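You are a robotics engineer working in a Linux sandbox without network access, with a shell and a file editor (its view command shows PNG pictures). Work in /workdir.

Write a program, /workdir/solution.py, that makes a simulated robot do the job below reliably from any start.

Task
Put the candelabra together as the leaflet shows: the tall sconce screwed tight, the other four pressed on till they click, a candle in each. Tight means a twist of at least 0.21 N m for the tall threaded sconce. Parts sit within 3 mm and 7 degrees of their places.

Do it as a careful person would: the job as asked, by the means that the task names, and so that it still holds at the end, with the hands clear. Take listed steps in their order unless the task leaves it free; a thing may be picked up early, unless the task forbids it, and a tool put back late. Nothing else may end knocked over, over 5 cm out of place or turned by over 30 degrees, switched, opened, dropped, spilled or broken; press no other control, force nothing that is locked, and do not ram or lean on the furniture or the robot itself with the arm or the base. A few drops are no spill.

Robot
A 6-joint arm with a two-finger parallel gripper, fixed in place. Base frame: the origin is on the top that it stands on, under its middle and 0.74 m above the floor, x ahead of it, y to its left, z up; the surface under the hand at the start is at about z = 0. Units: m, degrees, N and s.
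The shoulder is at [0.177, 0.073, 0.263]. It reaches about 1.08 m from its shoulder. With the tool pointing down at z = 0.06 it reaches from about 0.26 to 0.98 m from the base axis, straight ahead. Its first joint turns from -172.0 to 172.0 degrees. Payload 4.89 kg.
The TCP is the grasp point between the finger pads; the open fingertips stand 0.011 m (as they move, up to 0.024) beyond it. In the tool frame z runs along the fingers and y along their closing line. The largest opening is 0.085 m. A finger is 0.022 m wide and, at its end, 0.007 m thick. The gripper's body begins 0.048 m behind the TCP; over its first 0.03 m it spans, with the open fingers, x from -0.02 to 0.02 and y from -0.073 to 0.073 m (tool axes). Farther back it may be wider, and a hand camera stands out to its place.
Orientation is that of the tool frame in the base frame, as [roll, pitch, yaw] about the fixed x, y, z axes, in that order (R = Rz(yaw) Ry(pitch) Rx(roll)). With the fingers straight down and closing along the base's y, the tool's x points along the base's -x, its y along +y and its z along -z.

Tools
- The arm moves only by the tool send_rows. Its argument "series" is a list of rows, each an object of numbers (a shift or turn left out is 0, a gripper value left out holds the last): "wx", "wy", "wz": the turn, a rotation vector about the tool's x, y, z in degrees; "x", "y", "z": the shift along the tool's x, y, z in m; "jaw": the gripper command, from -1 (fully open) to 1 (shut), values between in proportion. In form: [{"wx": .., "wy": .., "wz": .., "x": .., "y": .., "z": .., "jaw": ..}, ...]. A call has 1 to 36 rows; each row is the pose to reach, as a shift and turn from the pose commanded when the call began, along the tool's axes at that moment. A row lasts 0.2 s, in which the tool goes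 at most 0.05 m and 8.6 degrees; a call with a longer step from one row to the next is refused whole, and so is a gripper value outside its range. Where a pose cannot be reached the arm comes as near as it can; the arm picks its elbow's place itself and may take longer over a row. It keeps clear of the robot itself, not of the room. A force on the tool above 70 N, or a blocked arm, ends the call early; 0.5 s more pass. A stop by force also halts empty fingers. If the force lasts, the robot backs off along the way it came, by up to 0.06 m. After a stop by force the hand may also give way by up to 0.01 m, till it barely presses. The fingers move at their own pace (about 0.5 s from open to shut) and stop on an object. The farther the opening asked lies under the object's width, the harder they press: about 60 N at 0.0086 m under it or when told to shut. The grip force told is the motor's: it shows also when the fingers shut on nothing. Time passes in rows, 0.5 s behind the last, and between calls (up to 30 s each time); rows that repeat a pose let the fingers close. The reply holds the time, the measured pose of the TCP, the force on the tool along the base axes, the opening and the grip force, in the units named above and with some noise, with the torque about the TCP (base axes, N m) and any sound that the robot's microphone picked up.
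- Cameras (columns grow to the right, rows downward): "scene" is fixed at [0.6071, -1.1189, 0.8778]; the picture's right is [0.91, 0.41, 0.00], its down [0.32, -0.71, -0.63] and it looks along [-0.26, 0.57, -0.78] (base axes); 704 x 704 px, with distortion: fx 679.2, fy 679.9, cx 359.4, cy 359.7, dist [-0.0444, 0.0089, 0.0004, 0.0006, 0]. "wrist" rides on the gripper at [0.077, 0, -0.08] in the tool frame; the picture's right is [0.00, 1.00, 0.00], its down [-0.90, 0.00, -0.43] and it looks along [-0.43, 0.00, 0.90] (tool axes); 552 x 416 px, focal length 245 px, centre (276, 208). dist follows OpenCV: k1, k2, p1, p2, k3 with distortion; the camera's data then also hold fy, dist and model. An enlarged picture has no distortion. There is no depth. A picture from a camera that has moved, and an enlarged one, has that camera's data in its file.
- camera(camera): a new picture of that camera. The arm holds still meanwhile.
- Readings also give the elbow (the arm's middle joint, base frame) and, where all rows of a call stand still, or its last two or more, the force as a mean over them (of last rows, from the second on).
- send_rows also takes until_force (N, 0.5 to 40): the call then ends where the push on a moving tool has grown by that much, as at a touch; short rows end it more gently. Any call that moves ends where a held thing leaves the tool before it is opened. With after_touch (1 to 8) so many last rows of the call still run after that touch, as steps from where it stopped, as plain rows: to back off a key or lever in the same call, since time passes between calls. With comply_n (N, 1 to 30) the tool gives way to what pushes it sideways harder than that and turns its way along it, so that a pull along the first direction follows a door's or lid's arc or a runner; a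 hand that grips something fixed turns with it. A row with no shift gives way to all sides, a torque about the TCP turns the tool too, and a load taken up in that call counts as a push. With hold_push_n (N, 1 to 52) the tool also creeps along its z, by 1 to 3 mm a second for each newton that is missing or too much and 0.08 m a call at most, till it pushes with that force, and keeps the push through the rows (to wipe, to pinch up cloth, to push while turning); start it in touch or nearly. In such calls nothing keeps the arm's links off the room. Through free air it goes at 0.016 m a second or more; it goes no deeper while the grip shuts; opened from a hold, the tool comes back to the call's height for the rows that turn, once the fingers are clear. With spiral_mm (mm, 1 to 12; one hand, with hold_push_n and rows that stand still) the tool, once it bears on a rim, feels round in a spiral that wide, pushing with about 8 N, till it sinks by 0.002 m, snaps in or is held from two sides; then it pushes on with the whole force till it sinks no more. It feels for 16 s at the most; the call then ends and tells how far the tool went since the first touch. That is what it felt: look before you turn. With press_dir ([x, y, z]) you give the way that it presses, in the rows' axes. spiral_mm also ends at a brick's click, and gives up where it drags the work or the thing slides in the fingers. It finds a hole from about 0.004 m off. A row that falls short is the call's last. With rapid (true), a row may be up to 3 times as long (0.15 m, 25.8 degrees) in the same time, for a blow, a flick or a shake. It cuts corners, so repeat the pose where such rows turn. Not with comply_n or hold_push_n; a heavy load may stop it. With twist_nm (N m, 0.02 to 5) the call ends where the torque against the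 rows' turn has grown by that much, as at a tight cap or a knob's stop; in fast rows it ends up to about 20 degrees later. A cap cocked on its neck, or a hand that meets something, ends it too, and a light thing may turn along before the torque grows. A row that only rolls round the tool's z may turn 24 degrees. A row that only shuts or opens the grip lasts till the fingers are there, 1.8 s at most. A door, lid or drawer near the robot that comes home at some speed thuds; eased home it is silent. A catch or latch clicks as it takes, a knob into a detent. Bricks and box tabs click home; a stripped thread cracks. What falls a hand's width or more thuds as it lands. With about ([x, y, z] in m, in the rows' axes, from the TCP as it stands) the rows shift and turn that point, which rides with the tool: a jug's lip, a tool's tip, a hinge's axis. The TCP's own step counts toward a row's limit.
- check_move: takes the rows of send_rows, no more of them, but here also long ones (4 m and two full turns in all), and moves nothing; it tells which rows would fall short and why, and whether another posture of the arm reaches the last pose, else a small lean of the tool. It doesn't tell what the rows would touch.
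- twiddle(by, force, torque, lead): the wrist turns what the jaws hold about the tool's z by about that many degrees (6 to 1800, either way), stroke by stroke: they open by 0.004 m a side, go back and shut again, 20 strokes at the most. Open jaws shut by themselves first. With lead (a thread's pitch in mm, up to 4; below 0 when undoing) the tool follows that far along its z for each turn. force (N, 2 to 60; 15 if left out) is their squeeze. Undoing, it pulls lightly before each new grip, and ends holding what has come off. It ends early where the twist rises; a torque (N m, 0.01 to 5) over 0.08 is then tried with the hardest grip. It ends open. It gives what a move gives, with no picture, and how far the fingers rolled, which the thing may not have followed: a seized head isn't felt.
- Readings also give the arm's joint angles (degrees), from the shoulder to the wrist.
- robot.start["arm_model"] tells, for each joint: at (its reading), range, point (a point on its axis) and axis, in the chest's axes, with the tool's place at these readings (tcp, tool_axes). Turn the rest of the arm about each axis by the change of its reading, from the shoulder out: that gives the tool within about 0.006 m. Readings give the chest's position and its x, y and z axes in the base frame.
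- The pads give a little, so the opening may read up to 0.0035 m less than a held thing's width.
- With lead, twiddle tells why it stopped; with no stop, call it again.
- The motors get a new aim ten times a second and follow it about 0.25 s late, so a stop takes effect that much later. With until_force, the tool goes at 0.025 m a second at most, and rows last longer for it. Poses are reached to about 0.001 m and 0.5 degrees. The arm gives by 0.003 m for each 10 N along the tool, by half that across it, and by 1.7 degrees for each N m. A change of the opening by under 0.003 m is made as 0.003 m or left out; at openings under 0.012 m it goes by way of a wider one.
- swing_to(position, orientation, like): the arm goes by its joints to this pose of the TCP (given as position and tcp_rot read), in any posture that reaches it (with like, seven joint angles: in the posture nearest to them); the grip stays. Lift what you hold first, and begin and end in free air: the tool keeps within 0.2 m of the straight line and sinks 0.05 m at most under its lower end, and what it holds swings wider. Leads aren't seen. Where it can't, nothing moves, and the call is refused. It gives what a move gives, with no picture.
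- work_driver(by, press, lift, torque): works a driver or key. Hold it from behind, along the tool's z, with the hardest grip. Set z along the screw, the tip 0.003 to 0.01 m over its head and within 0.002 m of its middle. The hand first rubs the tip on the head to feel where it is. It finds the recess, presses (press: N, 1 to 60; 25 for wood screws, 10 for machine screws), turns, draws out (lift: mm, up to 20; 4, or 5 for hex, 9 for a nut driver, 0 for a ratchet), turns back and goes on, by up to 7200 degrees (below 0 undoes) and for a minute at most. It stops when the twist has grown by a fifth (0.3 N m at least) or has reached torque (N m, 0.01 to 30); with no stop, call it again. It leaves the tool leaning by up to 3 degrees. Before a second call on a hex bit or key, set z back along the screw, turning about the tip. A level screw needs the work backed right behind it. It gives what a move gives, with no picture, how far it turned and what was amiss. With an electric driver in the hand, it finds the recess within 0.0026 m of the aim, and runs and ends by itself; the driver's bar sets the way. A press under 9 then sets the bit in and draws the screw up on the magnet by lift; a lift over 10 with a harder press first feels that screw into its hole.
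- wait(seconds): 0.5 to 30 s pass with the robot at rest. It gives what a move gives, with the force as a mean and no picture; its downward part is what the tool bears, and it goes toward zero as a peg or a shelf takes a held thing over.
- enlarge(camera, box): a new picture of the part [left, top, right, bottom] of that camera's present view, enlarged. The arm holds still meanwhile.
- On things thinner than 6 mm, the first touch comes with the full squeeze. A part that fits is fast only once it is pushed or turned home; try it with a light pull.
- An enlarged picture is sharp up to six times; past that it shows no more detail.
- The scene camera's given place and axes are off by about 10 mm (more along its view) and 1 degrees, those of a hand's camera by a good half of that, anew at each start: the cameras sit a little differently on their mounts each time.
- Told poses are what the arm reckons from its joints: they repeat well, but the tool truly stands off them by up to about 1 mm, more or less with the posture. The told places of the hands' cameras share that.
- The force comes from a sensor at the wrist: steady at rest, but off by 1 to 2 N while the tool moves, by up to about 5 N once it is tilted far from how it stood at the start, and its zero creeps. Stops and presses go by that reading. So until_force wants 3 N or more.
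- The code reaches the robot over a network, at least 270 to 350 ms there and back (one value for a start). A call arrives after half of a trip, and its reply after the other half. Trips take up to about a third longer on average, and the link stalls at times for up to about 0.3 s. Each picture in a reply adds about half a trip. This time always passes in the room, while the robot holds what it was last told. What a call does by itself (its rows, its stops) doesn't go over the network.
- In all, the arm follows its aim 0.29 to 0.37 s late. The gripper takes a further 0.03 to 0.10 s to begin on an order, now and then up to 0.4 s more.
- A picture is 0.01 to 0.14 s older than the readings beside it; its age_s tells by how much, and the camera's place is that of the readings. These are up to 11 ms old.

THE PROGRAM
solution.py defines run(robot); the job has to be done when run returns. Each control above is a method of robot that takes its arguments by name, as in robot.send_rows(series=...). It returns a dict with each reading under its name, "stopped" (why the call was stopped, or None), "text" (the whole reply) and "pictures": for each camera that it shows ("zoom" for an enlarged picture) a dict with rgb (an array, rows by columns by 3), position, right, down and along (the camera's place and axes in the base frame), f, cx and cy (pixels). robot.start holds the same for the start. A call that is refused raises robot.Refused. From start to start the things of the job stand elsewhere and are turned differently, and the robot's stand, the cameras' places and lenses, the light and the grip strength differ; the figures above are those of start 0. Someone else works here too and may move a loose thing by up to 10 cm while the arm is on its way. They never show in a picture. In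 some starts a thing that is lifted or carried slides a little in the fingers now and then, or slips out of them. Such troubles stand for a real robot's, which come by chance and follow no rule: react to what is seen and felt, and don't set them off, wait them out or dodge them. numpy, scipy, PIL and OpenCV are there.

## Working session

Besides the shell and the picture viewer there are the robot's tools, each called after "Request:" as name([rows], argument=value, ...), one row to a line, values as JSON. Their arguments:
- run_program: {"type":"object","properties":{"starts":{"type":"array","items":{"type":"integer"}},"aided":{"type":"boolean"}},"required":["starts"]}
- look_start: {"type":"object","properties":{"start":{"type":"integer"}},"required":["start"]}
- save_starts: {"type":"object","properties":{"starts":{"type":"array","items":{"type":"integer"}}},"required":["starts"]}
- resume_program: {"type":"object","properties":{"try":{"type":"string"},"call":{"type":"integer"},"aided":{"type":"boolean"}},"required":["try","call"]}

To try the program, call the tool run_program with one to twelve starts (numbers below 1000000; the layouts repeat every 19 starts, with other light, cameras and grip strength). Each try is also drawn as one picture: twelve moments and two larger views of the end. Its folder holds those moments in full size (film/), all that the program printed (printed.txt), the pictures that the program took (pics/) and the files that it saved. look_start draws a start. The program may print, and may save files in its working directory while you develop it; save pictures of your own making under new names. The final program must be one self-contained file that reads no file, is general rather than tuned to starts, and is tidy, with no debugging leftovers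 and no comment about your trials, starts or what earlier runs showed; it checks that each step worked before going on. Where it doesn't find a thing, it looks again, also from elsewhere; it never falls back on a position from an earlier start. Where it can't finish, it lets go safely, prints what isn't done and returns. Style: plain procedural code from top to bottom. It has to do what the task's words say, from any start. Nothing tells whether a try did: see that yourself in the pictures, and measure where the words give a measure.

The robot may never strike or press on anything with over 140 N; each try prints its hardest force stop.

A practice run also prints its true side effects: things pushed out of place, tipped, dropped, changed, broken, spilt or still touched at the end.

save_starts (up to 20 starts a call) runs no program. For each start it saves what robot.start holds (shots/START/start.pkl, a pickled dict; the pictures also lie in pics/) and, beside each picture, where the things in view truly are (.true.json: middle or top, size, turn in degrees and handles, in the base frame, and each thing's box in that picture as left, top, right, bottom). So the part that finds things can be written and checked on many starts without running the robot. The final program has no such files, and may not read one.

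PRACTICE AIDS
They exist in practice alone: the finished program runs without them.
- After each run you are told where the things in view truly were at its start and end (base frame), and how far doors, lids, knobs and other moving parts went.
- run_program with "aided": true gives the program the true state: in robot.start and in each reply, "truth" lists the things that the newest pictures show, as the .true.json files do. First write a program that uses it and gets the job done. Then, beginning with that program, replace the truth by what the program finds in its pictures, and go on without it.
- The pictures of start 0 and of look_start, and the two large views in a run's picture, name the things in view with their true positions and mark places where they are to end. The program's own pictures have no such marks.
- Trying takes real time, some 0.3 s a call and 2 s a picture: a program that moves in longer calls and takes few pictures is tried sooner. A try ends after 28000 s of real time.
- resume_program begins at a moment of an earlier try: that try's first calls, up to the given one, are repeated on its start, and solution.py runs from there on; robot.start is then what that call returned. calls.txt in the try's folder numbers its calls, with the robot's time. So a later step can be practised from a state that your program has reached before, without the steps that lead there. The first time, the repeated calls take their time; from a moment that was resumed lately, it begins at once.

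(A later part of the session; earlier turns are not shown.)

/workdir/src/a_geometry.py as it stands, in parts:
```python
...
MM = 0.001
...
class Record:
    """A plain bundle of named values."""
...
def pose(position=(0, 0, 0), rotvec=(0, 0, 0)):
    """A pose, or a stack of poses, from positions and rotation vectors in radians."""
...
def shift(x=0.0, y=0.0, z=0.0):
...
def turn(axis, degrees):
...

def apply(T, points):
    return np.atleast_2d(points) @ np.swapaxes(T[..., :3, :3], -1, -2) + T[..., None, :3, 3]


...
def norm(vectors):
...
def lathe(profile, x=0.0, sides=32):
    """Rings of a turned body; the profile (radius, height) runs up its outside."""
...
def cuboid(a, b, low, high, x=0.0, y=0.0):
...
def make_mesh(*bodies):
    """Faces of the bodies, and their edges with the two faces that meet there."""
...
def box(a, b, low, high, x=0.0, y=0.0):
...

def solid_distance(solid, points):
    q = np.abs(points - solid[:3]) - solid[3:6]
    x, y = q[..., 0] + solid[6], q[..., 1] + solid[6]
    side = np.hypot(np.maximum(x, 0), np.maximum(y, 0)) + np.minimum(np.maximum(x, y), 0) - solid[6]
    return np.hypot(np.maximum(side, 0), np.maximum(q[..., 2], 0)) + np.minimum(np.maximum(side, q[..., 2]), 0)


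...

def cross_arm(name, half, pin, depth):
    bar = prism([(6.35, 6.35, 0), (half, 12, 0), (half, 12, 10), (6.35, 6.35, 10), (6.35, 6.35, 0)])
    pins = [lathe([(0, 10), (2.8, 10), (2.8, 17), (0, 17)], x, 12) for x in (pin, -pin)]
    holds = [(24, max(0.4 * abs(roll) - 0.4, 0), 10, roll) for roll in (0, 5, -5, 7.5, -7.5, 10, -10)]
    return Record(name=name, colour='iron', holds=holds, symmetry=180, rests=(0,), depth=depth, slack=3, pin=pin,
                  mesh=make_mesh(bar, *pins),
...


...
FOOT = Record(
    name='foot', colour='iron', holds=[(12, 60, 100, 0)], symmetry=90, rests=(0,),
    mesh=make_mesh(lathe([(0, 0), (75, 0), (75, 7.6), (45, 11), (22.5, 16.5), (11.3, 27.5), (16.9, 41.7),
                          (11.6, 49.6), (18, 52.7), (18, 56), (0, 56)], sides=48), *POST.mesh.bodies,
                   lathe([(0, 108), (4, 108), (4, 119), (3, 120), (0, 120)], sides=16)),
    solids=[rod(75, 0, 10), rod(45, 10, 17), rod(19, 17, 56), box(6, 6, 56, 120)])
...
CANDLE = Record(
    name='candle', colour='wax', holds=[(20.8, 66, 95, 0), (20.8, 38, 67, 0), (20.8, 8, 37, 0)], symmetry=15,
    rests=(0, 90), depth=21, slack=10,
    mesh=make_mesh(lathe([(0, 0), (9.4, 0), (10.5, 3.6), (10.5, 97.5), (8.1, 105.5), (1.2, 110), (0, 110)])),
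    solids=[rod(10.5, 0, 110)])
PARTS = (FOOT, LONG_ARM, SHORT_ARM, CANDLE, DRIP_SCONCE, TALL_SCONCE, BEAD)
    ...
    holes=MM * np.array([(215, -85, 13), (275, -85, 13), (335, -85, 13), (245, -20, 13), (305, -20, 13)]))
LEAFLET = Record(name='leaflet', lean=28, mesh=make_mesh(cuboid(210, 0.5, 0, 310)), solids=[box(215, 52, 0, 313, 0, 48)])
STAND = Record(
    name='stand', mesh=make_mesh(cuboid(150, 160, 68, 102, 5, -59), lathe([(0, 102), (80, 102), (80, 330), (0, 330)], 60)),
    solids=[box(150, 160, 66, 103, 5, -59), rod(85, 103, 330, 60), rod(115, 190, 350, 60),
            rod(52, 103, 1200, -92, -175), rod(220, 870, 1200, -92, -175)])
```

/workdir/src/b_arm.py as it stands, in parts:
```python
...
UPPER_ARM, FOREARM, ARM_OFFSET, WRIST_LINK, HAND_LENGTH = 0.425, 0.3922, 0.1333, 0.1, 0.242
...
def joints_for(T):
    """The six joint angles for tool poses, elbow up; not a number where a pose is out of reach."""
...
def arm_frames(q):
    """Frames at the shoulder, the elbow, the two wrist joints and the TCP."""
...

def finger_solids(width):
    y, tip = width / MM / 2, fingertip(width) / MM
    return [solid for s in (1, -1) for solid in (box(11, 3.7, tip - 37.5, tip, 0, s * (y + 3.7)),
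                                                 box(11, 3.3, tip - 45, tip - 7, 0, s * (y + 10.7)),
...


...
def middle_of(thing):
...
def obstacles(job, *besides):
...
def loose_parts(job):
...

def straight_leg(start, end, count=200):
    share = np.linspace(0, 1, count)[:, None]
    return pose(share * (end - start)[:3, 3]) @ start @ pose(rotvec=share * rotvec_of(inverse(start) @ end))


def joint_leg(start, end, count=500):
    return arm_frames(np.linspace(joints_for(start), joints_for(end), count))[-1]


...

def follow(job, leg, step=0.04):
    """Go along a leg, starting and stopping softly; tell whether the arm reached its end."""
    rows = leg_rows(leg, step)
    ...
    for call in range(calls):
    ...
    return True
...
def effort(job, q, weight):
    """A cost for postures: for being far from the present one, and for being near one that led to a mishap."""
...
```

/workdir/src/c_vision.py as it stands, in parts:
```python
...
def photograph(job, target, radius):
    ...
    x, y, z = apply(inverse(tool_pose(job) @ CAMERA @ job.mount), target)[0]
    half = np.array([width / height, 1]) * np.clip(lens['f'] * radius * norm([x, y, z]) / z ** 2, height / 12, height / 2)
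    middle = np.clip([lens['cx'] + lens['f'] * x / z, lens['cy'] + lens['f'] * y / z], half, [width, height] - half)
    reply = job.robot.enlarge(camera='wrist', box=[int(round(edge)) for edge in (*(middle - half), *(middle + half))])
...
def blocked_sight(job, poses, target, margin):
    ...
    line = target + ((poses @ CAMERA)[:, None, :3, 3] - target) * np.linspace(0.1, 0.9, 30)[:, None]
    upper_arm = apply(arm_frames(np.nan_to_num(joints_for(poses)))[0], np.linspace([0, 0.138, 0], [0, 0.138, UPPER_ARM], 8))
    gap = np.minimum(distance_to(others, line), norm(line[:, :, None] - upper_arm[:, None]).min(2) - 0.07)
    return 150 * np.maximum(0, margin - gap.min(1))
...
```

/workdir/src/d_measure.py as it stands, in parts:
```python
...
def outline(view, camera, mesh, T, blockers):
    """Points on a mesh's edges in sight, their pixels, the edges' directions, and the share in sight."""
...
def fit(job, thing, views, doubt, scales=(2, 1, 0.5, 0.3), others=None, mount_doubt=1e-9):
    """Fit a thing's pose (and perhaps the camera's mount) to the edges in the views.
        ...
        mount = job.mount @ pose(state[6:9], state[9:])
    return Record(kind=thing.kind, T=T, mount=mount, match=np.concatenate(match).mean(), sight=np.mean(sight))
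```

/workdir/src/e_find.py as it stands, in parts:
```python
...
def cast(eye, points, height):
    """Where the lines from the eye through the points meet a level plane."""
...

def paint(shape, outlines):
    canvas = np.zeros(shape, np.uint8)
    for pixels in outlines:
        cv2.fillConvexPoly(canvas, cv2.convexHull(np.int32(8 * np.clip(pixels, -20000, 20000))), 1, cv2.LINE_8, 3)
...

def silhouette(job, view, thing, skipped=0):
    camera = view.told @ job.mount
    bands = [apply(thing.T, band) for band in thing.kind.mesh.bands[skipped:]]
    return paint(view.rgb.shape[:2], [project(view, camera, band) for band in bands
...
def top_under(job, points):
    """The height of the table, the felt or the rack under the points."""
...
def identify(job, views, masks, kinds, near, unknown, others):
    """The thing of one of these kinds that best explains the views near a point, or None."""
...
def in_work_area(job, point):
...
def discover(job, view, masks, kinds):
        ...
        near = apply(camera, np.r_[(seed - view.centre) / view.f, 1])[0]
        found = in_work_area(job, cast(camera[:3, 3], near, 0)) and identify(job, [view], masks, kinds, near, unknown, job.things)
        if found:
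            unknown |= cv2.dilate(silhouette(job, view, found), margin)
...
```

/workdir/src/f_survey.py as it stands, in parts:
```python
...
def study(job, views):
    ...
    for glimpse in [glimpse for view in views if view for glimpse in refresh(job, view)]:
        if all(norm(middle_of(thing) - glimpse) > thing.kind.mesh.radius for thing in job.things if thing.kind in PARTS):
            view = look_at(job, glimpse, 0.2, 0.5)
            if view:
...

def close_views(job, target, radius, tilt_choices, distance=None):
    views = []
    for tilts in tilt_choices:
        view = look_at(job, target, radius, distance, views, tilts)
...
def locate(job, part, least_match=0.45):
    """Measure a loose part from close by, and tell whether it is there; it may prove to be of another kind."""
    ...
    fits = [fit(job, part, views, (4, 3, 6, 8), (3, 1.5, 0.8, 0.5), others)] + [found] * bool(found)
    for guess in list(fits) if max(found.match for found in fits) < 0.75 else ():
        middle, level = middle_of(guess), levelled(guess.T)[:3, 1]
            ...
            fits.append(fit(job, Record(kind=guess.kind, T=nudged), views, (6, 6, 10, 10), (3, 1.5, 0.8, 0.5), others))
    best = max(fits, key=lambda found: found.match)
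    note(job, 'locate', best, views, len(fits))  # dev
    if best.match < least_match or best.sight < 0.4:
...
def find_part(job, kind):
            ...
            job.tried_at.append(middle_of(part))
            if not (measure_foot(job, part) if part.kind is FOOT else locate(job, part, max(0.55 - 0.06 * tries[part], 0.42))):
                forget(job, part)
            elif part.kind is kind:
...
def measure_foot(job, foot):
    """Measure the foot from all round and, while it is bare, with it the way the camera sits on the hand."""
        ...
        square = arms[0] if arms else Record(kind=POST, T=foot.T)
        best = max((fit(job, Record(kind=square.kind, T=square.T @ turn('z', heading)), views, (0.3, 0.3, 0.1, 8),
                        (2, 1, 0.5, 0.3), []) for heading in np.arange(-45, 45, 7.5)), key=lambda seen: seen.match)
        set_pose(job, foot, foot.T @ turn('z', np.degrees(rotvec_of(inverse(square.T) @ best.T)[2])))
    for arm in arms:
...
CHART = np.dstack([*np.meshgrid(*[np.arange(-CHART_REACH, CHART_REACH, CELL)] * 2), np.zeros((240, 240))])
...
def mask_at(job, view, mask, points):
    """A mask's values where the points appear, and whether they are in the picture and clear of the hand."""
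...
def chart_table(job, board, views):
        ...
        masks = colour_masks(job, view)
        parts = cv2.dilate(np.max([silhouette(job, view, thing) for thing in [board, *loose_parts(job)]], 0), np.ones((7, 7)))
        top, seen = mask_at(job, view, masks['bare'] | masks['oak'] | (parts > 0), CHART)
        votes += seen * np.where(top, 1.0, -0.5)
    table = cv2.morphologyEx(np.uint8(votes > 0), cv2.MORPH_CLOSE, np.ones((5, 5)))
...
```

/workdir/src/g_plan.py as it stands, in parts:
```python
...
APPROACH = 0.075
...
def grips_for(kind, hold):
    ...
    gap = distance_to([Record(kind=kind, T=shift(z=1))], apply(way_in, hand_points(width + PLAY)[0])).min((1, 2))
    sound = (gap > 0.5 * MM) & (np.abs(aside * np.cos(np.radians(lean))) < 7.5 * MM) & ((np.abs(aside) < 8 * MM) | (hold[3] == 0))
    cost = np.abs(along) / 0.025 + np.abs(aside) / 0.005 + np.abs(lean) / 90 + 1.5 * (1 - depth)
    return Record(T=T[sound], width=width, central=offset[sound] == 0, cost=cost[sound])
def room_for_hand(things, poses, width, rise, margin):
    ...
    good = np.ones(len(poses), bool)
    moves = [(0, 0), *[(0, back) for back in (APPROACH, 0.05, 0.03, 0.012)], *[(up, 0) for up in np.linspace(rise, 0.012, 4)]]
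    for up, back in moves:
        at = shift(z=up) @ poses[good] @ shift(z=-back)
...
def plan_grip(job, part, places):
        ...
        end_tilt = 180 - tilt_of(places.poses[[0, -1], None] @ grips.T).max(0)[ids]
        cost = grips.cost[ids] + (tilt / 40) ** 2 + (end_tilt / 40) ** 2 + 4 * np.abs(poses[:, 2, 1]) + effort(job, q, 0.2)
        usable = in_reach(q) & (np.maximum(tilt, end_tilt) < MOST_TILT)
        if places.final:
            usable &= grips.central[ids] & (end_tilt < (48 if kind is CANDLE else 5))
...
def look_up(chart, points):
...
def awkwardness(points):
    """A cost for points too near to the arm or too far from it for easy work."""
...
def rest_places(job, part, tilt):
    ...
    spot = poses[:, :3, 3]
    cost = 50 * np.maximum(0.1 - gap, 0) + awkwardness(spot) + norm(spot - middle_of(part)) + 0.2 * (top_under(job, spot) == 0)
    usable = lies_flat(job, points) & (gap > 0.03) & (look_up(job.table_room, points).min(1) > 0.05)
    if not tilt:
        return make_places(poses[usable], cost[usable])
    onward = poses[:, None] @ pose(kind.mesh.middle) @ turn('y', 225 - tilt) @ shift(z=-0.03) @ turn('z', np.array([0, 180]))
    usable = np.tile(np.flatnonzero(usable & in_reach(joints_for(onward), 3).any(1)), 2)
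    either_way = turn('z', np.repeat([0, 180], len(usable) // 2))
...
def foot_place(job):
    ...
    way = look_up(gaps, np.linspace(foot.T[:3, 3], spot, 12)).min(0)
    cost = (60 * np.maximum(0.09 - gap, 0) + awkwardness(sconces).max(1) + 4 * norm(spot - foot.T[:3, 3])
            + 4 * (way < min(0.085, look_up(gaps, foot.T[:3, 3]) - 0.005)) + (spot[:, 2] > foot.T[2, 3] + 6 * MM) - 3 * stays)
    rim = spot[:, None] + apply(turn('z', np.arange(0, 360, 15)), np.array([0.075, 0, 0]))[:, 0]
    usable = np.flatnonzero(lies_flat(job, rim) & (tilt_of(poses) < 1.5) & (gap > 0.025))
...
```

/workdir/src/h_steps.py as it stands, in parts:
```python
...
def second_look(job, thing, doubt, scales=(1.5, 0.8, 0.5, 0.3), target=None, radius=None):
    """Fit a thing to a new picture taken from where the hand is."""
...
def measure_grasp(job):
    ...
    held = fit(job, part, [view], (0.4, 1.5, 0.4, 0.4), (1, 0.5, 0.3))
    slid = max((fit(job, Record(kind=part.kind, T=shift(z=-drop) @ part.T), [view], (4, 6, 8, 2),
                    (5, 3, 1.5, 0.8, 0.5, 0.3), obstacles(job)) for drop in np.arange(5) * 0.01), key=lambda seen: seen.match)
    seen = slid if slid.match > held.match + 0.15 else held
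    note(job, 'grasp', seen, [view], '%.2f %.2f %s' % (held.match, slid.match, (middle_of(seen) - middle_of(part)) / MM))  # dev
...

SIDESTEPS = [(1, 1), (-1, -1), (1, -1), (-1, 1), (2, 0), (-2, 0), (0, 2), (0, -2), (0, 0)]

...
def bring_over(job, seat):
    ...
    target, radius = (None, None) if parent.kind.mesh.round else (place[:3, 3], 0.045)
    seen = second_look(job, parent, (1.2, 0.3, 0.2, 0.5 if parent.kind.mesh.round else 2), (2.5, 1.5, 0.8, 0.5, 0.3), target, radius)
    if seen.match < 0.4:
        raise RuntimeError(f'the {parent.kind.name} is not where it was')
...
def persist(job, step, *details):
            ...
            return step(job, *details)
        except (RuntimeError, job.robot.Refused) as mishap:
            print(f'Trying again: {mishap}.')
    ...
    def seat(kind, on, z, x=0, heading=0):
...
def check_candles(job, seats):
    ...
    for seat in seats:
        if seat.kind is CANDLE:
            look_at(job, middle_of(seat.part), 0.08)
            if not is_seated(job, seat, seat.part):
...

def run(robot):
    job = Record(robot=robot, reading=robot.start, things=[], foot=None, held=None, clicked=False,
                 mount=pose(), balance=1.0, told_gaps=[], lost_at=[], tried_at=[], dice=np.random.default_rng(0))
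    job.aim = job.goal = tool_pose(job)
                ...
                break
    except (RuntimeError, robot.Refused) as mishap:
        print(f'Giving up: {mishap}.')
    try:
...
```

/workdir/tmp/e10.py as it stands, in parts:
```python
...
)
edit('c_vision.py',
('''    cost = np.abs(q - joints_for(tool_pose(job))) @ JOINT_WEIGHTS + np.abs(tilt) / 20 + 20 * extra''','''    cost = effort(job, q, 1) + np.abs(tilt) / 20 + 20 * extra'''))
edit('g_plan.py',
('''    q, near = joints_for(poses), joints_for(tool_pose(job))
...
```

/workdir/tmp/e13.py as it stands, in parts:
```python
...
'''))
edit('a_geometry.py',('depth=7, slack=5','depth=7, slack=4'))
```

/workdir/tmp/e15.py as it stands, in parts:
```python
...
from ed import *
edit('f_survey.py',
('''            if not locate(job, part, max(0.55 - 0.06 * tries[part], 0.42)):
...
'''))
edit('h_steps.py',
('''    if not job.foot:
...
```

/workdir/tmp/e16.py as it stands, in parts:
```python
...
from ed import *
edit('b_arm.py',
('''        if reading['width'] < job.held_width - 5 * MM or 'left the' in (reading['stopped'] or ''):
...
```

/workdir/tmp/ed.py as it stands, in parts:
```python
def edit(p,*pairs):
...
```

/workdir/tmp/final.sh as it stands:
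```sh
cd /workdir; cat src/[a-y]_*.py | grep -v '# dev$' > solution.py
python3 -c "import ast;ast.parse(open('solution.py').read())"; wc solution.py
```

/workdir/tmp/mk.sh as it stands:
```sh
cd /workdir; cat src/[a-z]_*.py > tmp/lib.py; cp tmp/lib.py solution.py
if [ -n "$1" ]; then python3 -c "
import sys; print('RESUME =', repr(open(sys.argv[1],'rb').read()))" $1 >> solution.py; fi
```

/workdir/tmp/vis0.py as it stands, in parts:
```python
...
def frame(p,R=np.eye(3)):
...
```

View /workdir/start0/pics/000_scene.png

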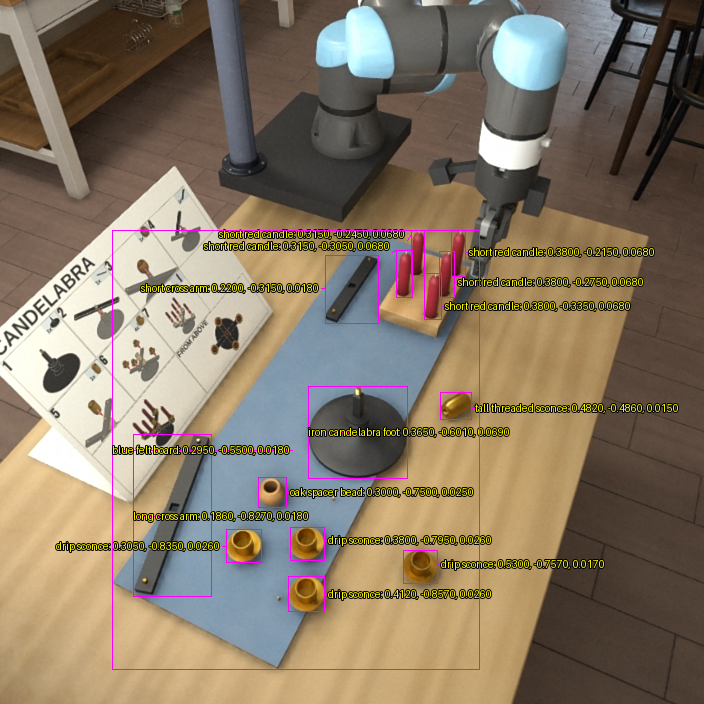

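```bash
cd /workdir && cat > tmp/e_2.py <<'EOF'
from ed import *
edit('a_geometry.py',
("""LEAFLET = Record(name='leaflet', lean=28, mesh=make_mesh(cuboid(210, 0.5, 0, 310)), solids=[box(215, 52, 0, 313, 0, 48)])
""","""LEAFLET = Record(
    name='leaflet', lean=28, mesh=make_mesh(cuboid(210, 0.5, 0, 310)), solids=[box(215, 52, 0, 313, 0, 48)])
"""),
("""    name='stand', mesh=make_mesh(cuboid(150, 160, 68, 102, 5, -59), lathe([(0, 102), (80, 102), (80, 330), (0, 330)], 60)),
""","""    name='stand',
    mesh=make_mesh(cuboid(150, 160, 68, 102, 5, -59), lathe([(0, 102), (80, 102), (80, 330), (0, 330)], 60)),
"""),
("""def solid_distance(solid, points):
""",'''def solid_distance(solid, points):
    """Distance from points to a solid; negative inside it."""
'''),
("""def cross_arm(name, half, pin, depth):
""",'''def cross_arm(name, half, pin, depth):
    """A flat bar with a square hole in its middle and a pin near each end."""
'''),
("""def apply(T, points):
""",'''def apply(T, points):
    """Points given in a pose's frame, in the frame that the pose is given in."""
'''))
edit('b_arm.py',
("""def finger_solids(width):
""",'''def finger_solids(width):
    """The pad, the back and the knuckle of each finger at this opening, in the tool frame."""
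'''),
("""def follow(job, leg, step=0.04):""","""def follow(job, leg, step=0.04):"""),
("""def joint_leg(start, end, count=500):
""",'''def joint_leg(start, end, count=500):
    """The poses that the tool passes through when each joint turns evenly."""
'''),
("""def straight_leg(start, end, count=200):
""",'''def straight_leg(start, end, count=200):
    """The poses along a straight line, turning evenly."""
'''))
edit('c_vision.py',
("""    half = np.array([width / height, 1]) * np.clip(lens['f'] * radius * norm([x, y, z]) / z ** 2, height / 12, height / 2)
""","""    size = np.clip(lens['f'] * radius * norm([x, y, z]) / z ** 2, height / 12, height / 2)
    half = size * np.array([width / height, 1])
"""),
("""    upper_arm = apply(arm_frames(np.nan_to_num(joints_for(poses)))[0], np.linspace([0, 0.138, 0], [0, 0.138, UPPER_ARM], 8))
""","""    shoulder = arm_frames(np.nan_to_num(joints_for(poses)))[0]
    upper_arm = apply(shoulder, np.linspace([0, 0.138, 0], [0, 0.138, UPPER_ARM], 8))
"""))
edit('e_find.py',
("""def paint(shape, outlines):
""",'''def paint(shape, outlines):
    """A mask that is 1 within the convex hull of each outline."""
'''),
("""def silhouette(job, view, thing, skipped=0):
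""",'''def silhouette(job, view, thing, skipped=0):
    """The pixels that a thing takes up, leaving out so many of its lowest bands."""
'''),
("""        found = in_work_area(job, cast(camera[:3, 3], near, 0)) and identify(job, [view], masks, kinds, near, unknown, job.things)
""","""        found = (in_work_area(job, cast(camera[:3, 3], near, 0))
                 and identify(job, [view], masks, kinds, near, unknown, job.things))
"""))
edit('f_survey.py',
("""        if all(norm(middle_of(thing) - glimpse) > thing.kind.mesh.radius for thing in job.things if thing.kind in PARTS):
""","""        if all(norm(middle_of(part) - glimpse) > part.kind.mesh.radius for part in job.things if part.kind in PARTS):
"""),
("""def close_views(job, target, radius, tilt_choices, distance=None):
""",'''def close_views(job, target, radius, tilt_choices, distance=None):
    """Views of a target from different sides, one for each choice of the hand's tilts."""
'''),
("""            if not (measure_foot(job, part) if part.kind is FOOT else locate(job, part, max(0.55 - 0.06 * tries[part], 0.42))):
""","""            least_match = max(0.55 - 0.06 * tries[part], 0.42)
            if not (measure_foot(job, part) if part.kind is FOOT else locate(job, part, least_match)):
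"""),
("""        parts = cv2.dilate(np.max([silhouette(job, view, thing) for thing in [board, *loose_parts(job)]], 0), np.ones((7, 7)))
        top, seen = mask_at(job, view, masks['bare'] | masks['oak'] | (parts > 0), CHART)
""","""        parts = np.max([silhouette(job, view, thing) for thing in [board, *loose_parts(job)]], 0)
        top, seen = mask_at(job, view, masks['bare'] | masks['oak'] | (cv2.dilate(parts, np.ones((7, 7))) > 0), CHART)
"""))
edit('g_plan.py',
("""    sound = (gap > 0.5 * MM) & (np.abs(aside * np.cos(np.radians(lean))) < 7.5 * MM) & ((np.abs(aside) < 8 * MM) | (hold[3] == 0))
""","""    sound = ((gap > 0.5 * MM) & (np.abs(aside * np.cos(np.radians(lean))) < 7.5 * MM)
             & ((np.abs(aside) < 8 * MM) | (hold[3] == 0)))
"""),
("""    moves = [(0, 0), *[(0, back) for back in (APPROACH, 0.05, 0.03, 0.012)], *[(up, 0) for up in np.linspace(rise, 0.012, 4)]]
""","""    moves = [(0, back) for back in (0, APPROACH, 0.05, 0.03, 0.012)] + [(up, 0) for up in np.linspace(rise, 0.012, 4)]
"""),
("""        cost = grips.cost[ids] + (tilt / 40) ** 2 + (end_tilt / 40) ** 2 + 4 * np.abs(poses[:, 2, 1]) + effort(job, q, 0.2)
""","""        cost = grips.cost[ids] + (tilt / 40) ** 2 + (end_tilt / 40) ** 2 + 4 * np.abs(poses[:, 2, 1])
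        cost += effort(job, q, 0.2)
"""),
("""    cost = 50 * np.maximum(0.1 - gap, 0) + awkwardness(spot) + norm(spot - middle_of(part)) + 0.2 * (top_under(job, spot) == 0)
""","""    off_felt = top_under(job, spot) == 0
    cost = 50 * np.maximum(0.1 - gap, 0) + awkwardness(spot) + norm(spot - middle_of(part)) + 0.2 * off_felt
"""),
("""    onward = poses[:, None] @ pose(kind.mesh.middle) @ turn('y', 225 - tilt) @ shift(z=-0.03) @ turn('z', np.array([0, 180]))
""","""    leaning = pose(kind.mesh.middle) @ turn('y', 225 - tilt) @ shift(z=-0.03)
    onward = poses[:, None] @ leaning @ turn('z', np.array([0, 180]))
"""),
("""    cost = (60 * np.maximum(0.09 - gap, 0) + awkwardness(sconces).max(1) + 4 * norm(spot - foot.T[:3, 3])
            + 4 * (way < min(0.085, look_up(gaps, foot.T[:3, 3]) - 0.005)) + (spot[:, 2] > foot.T[2, 3] + 6 * MM) - 3 * stays)
""","""    narrow, uphill = way < min(0.085, look_up(gaps, foot.T[:3, 3]) - 0.005), spot[:, 2] > foot.T[2, 3] + 6 * MM
    cost = (60 * np.maximum(0.09 - gap, 0) + awkwardness(sconces).max(1) + 4 * norm(spot - foot.T[:3, 3])
            + 4 * narrow + uphill - 3 * stays)
"""))
edit('h_steps.py',
("""    slid = max((fit(job, Record(kind=part.kind, T=shift(z=-drop) @ part.T), [view], (4, 6, 8, 2),
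                    (5, 3, 1.5, 0.8, 0.5, 0.3), obstacles(job)) for drop in np.arange(5) * 0.01), key=lambda seen: seen.match)
""","""    lower = [Record(kind=part.kind, T=shift(z=-drop) @ part.T) for drop in (0, 0.01, 0.02, 0.03, 0.04)]
    slid = best_of(fit(job, guess, [view], (4, 6, 8, 2), (5, 3, 1.5, 0.8, 0.5, 0.3), obstacles(job)) for guess in lower)
"""),
("""    seen = second_look(job, parent, (1.2, 0.3, 0.2, 0.5 if parent.kind.mesh.round else 2), (2.5, 1.5, 0.8, 0.5, 0.3), target, radius)
""","""    doubt = (1.2, 0.3, 0.2, 0.5 if parent.kind.mesh.round else 2)
    seen = second_look(job, parent, doubt, (2.5, 1.5, 0.8, 0.5, 0.3), target, radius)
"""),
("        if seat.kind is CANDLE:\n            look_at","        if seat.kind is CANDLE and seat.part:\n            look_at"),
("        except (RuntimeError, job.robot.Refused) as mishap:","        except (*MISHAPS, job.robot.Refused) as mishap:"),
("    except (RuntimeError, robot.Refused) as mishap:\n        print(f'Giving","    except RuntimeError as mishap:\n        print(f'Giving"),
("    except (RuntimeError, robot.Refused) as mishap:\n        print(f'The hand","    except (*MISHAPS, robot.Refused) as mishap:\n        print(f'The hand"),
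("SIDESTEPS = [","MISHAPS = (RuntimeError, ValueError, cv2.error)\nSIDESTEPS = ["),
("def run(robot):\n",'def run(robot):\n    """Look round, fill the seats one by one, check the candles, and take the hand clear."""\n'))
edit('d_measure.py',
("sight=np.mean(sight))\n","sight=np.mean(sight))\n\n\ndef best_of(fits):\n    return max(fits, key=lambda found: found.match)\n"))
edit('f_survey.py',
("    best = max(fits, key=lambda found: found.match)\n","    best = best_of(fits)\n"),
("if max(found.match for found in fits) < 0.75 else ()","if best_of(fits).match < 0.75 else ()"),
("""        best = max((fit(job, Record(kind=square.kind, T=square.T @ turn('z', heading)), views, (0.3, 0.3, 0.1, 8),
                        (2, 1, 0.5, 0.3), []) for heading in np.arange(-45, 45, 7.5)), key=lambda seen: seen.match)
""","""        turned = [Record(kind=square.kind, T=square.T @ turn('z', heading)) for heading in np.arange(-45, 45, 7.5)]
        best = best_of(fit(job, guess, views, (0.3, 0.3, 0.1, 8), others=[]) for guess in turned)
"""))
EOF
cd tmp && python3 e_2.py && sh final.sh && cd .. && awk 'length>120{print FILENAME": "FNR": "length": "$0}' solution.py; cat tmp/p1.py | head -60
```

```text
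 1587  9934 77513 solution.py
from dev import *
import lib
def at(job,T):
    job.reading=dict(position=T[:3,3],tcp_rot=Rotation.from_matrix(T[:3,:3]).as_euler('xyz',degrees=True),width=job.reading['width'],time_s=0)
    if job.held: job.held.T=T@job.grasp
def route(job,T,tag):
    if find_route(job,tool_pose(job),T,job.reading['width'],held_points(job)) is None: LOG.append('NOROUTE '+tag)
    at(job,T)
def take(job,part,plan):
    part.T=plan.frame; job.reading["width"]=plan.width+plan.play
    route(job,part.T@plan.grip@shift(z=-APPROACH),'pre'); at(job,part.T@plan.grip); job.held,job.grasp,job.held_width=part,inverse(plan.grip),plan.width; job.reading['width']=plan.width
    start=tool_pose(job)
    hs=np.array([0.075, 0.05, 0.03, 0.012]); gap = clearance(obstacles(job), shift(z=hs) @ start, job.held_width, held_points(job))
    height=hs[np.argmax(np.minimum(gap,2*MM))]
    if gap.max()<2*MM: LOG.append('NOLIFT%.0f'%(gap.max()/MM))
    if height<0.07: LOG.append('lift%.0f'%(height/MM))
    at(job,shift(z=height)@start)
    return "t%.0f l%.0f w%.0f+%.0f"%(180-tilt_of(start),180-tilt_of(plan.grip),plan.width/MM,plan.play/MM)
def drop(job,T):
    at(job,T@inverse(job.grasp)); job.held=None; job.reading['width']+=PLAY; at(job,tool_pose(job)@shift(z=-APPROACH))
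for s in map(int,sys.argv[1:]):
    flip,s=divmod(s,100); job=loadcal(s)
    if flip: p=first(job,TALL_SCONCE); p.T=p.T@shift(z=0.042)@turn('x',180)
    t0=time.time(); LOG=[]
    job.things=[t for t in job.things if t.kind is not LEAFLET]
    job.table_room,L=pickle.load(open(f'tmp/chart{s}.pkl','rb')); add_thing(job,LEAFLET,L)
    for t in job.things:
        if t.kind is DRIP_SCONCE and t.truth['tilt']>20: t.T=pose([*middle_of(t)[:2],t.truth['foot_top_z'][0]])@rest_poses(DRIP_SCONCE,47,0)
    job.foot=first(job,FOOT); job.reading=dict(width=0.085); at(job,shift(0.5,-0.3,0.4)@turn('y',180)); seats=plan_seats(); seats[0].part=job.foot
    try:
        for k in range(3):
            place,stays=foot_place(job)
            if stays: job.foot.T=place; LOG.append('foot stays'); break
            places = make_places(place @ turn('z', np.arange(0, 360, 90)))
            plan=plan_grip(job,job.foot,places); LOG.append('foot moves %.0f to %s'%(norm((place-job.foot.T)[:3,3])/MM,(place[:3,3]/MM).round())); LOG.append(take(job,job.foot,plan)); drop(job,place)
        for seat in seats[1:]:
            for k in range(10):
                part=min([p for p in loose_parts(job) if p.kind is seat.kind],key=lambda p:norm(middle_of(p)-job.foot.T[:3,3]))
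                t1=time.time(); plan=plan_grip(job,part,seat_places(seat))
                if plan: break
                away = {other: norm((middle_of(other) - middle_of(part))[:2]) for other in loose_parts(job)}
                for part,tilt in [(o,t) for o in sorted(away,key=away.get) if away[o]<0.15 for t in o.kind.rests]:
                    plan=plan_grip(job,part,rest_places(job,part,tilt))
                    if plan: break
                else: raise RuntimeError('no grip '+seat.kind.name)
                d=take(job,part,plan)
                for tilt2 in part.kind.rests:
                    place=best_place(job,part,rest_places(job,part,tilt2),inverse(job.grasp),job.held_width)
                    if place is not None: break
                LOG.append('%s aside(%s ->%d %.1fs)'%(part.kind.name[:5],d,tilt2,time.time()-t1))
                route(job,shift(z=0.03)@place@inverse(job.grasp),'aside'); drop(job,place)
            d=take(job,part,plan)
            if not d.startswith('t0 l0'): LOG.append(part.kind.name[:5]+' '+d)
            place=best_place(job,part,seat_places(seat),inverse(job.grasp),job.held_width)
            route(job,shift(z=seat.kind.depth*MM+HOVER)@place@inverse(job.grasp),'hover '+part.kind.name); drop(job,place); part.parent=seat.on.part; seat.part=part
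    except (RuntimeError,ValueError) as e: LOG.append('FAIL '+str(e)[:40])
    print(s+100*flip,'%.0fs'%(time.time()-t0),'; '.join(LOG),flush=True)
```

```bash
cd /workdir && sh tmp/mk.sh && cd tmp && timeout 500 python3 p1.py 0 2 13 | cut -c1-300
```

```text
Traceback (most recent call last):
  File "/workdir/tmp/p1.py", line 26, in <module>
    job.table_room,L=pickle.load(open(f'tmp/chart{s}.pkl','rb')); add_thing(job,LEAFLET,L)
                                 ~~~~^^^^^^^^^^^^^^^^^^^^^^^^^^
FileNotFoundError: [Errno 2] No such file or directory: 'tmp/chart0.pkl'
```

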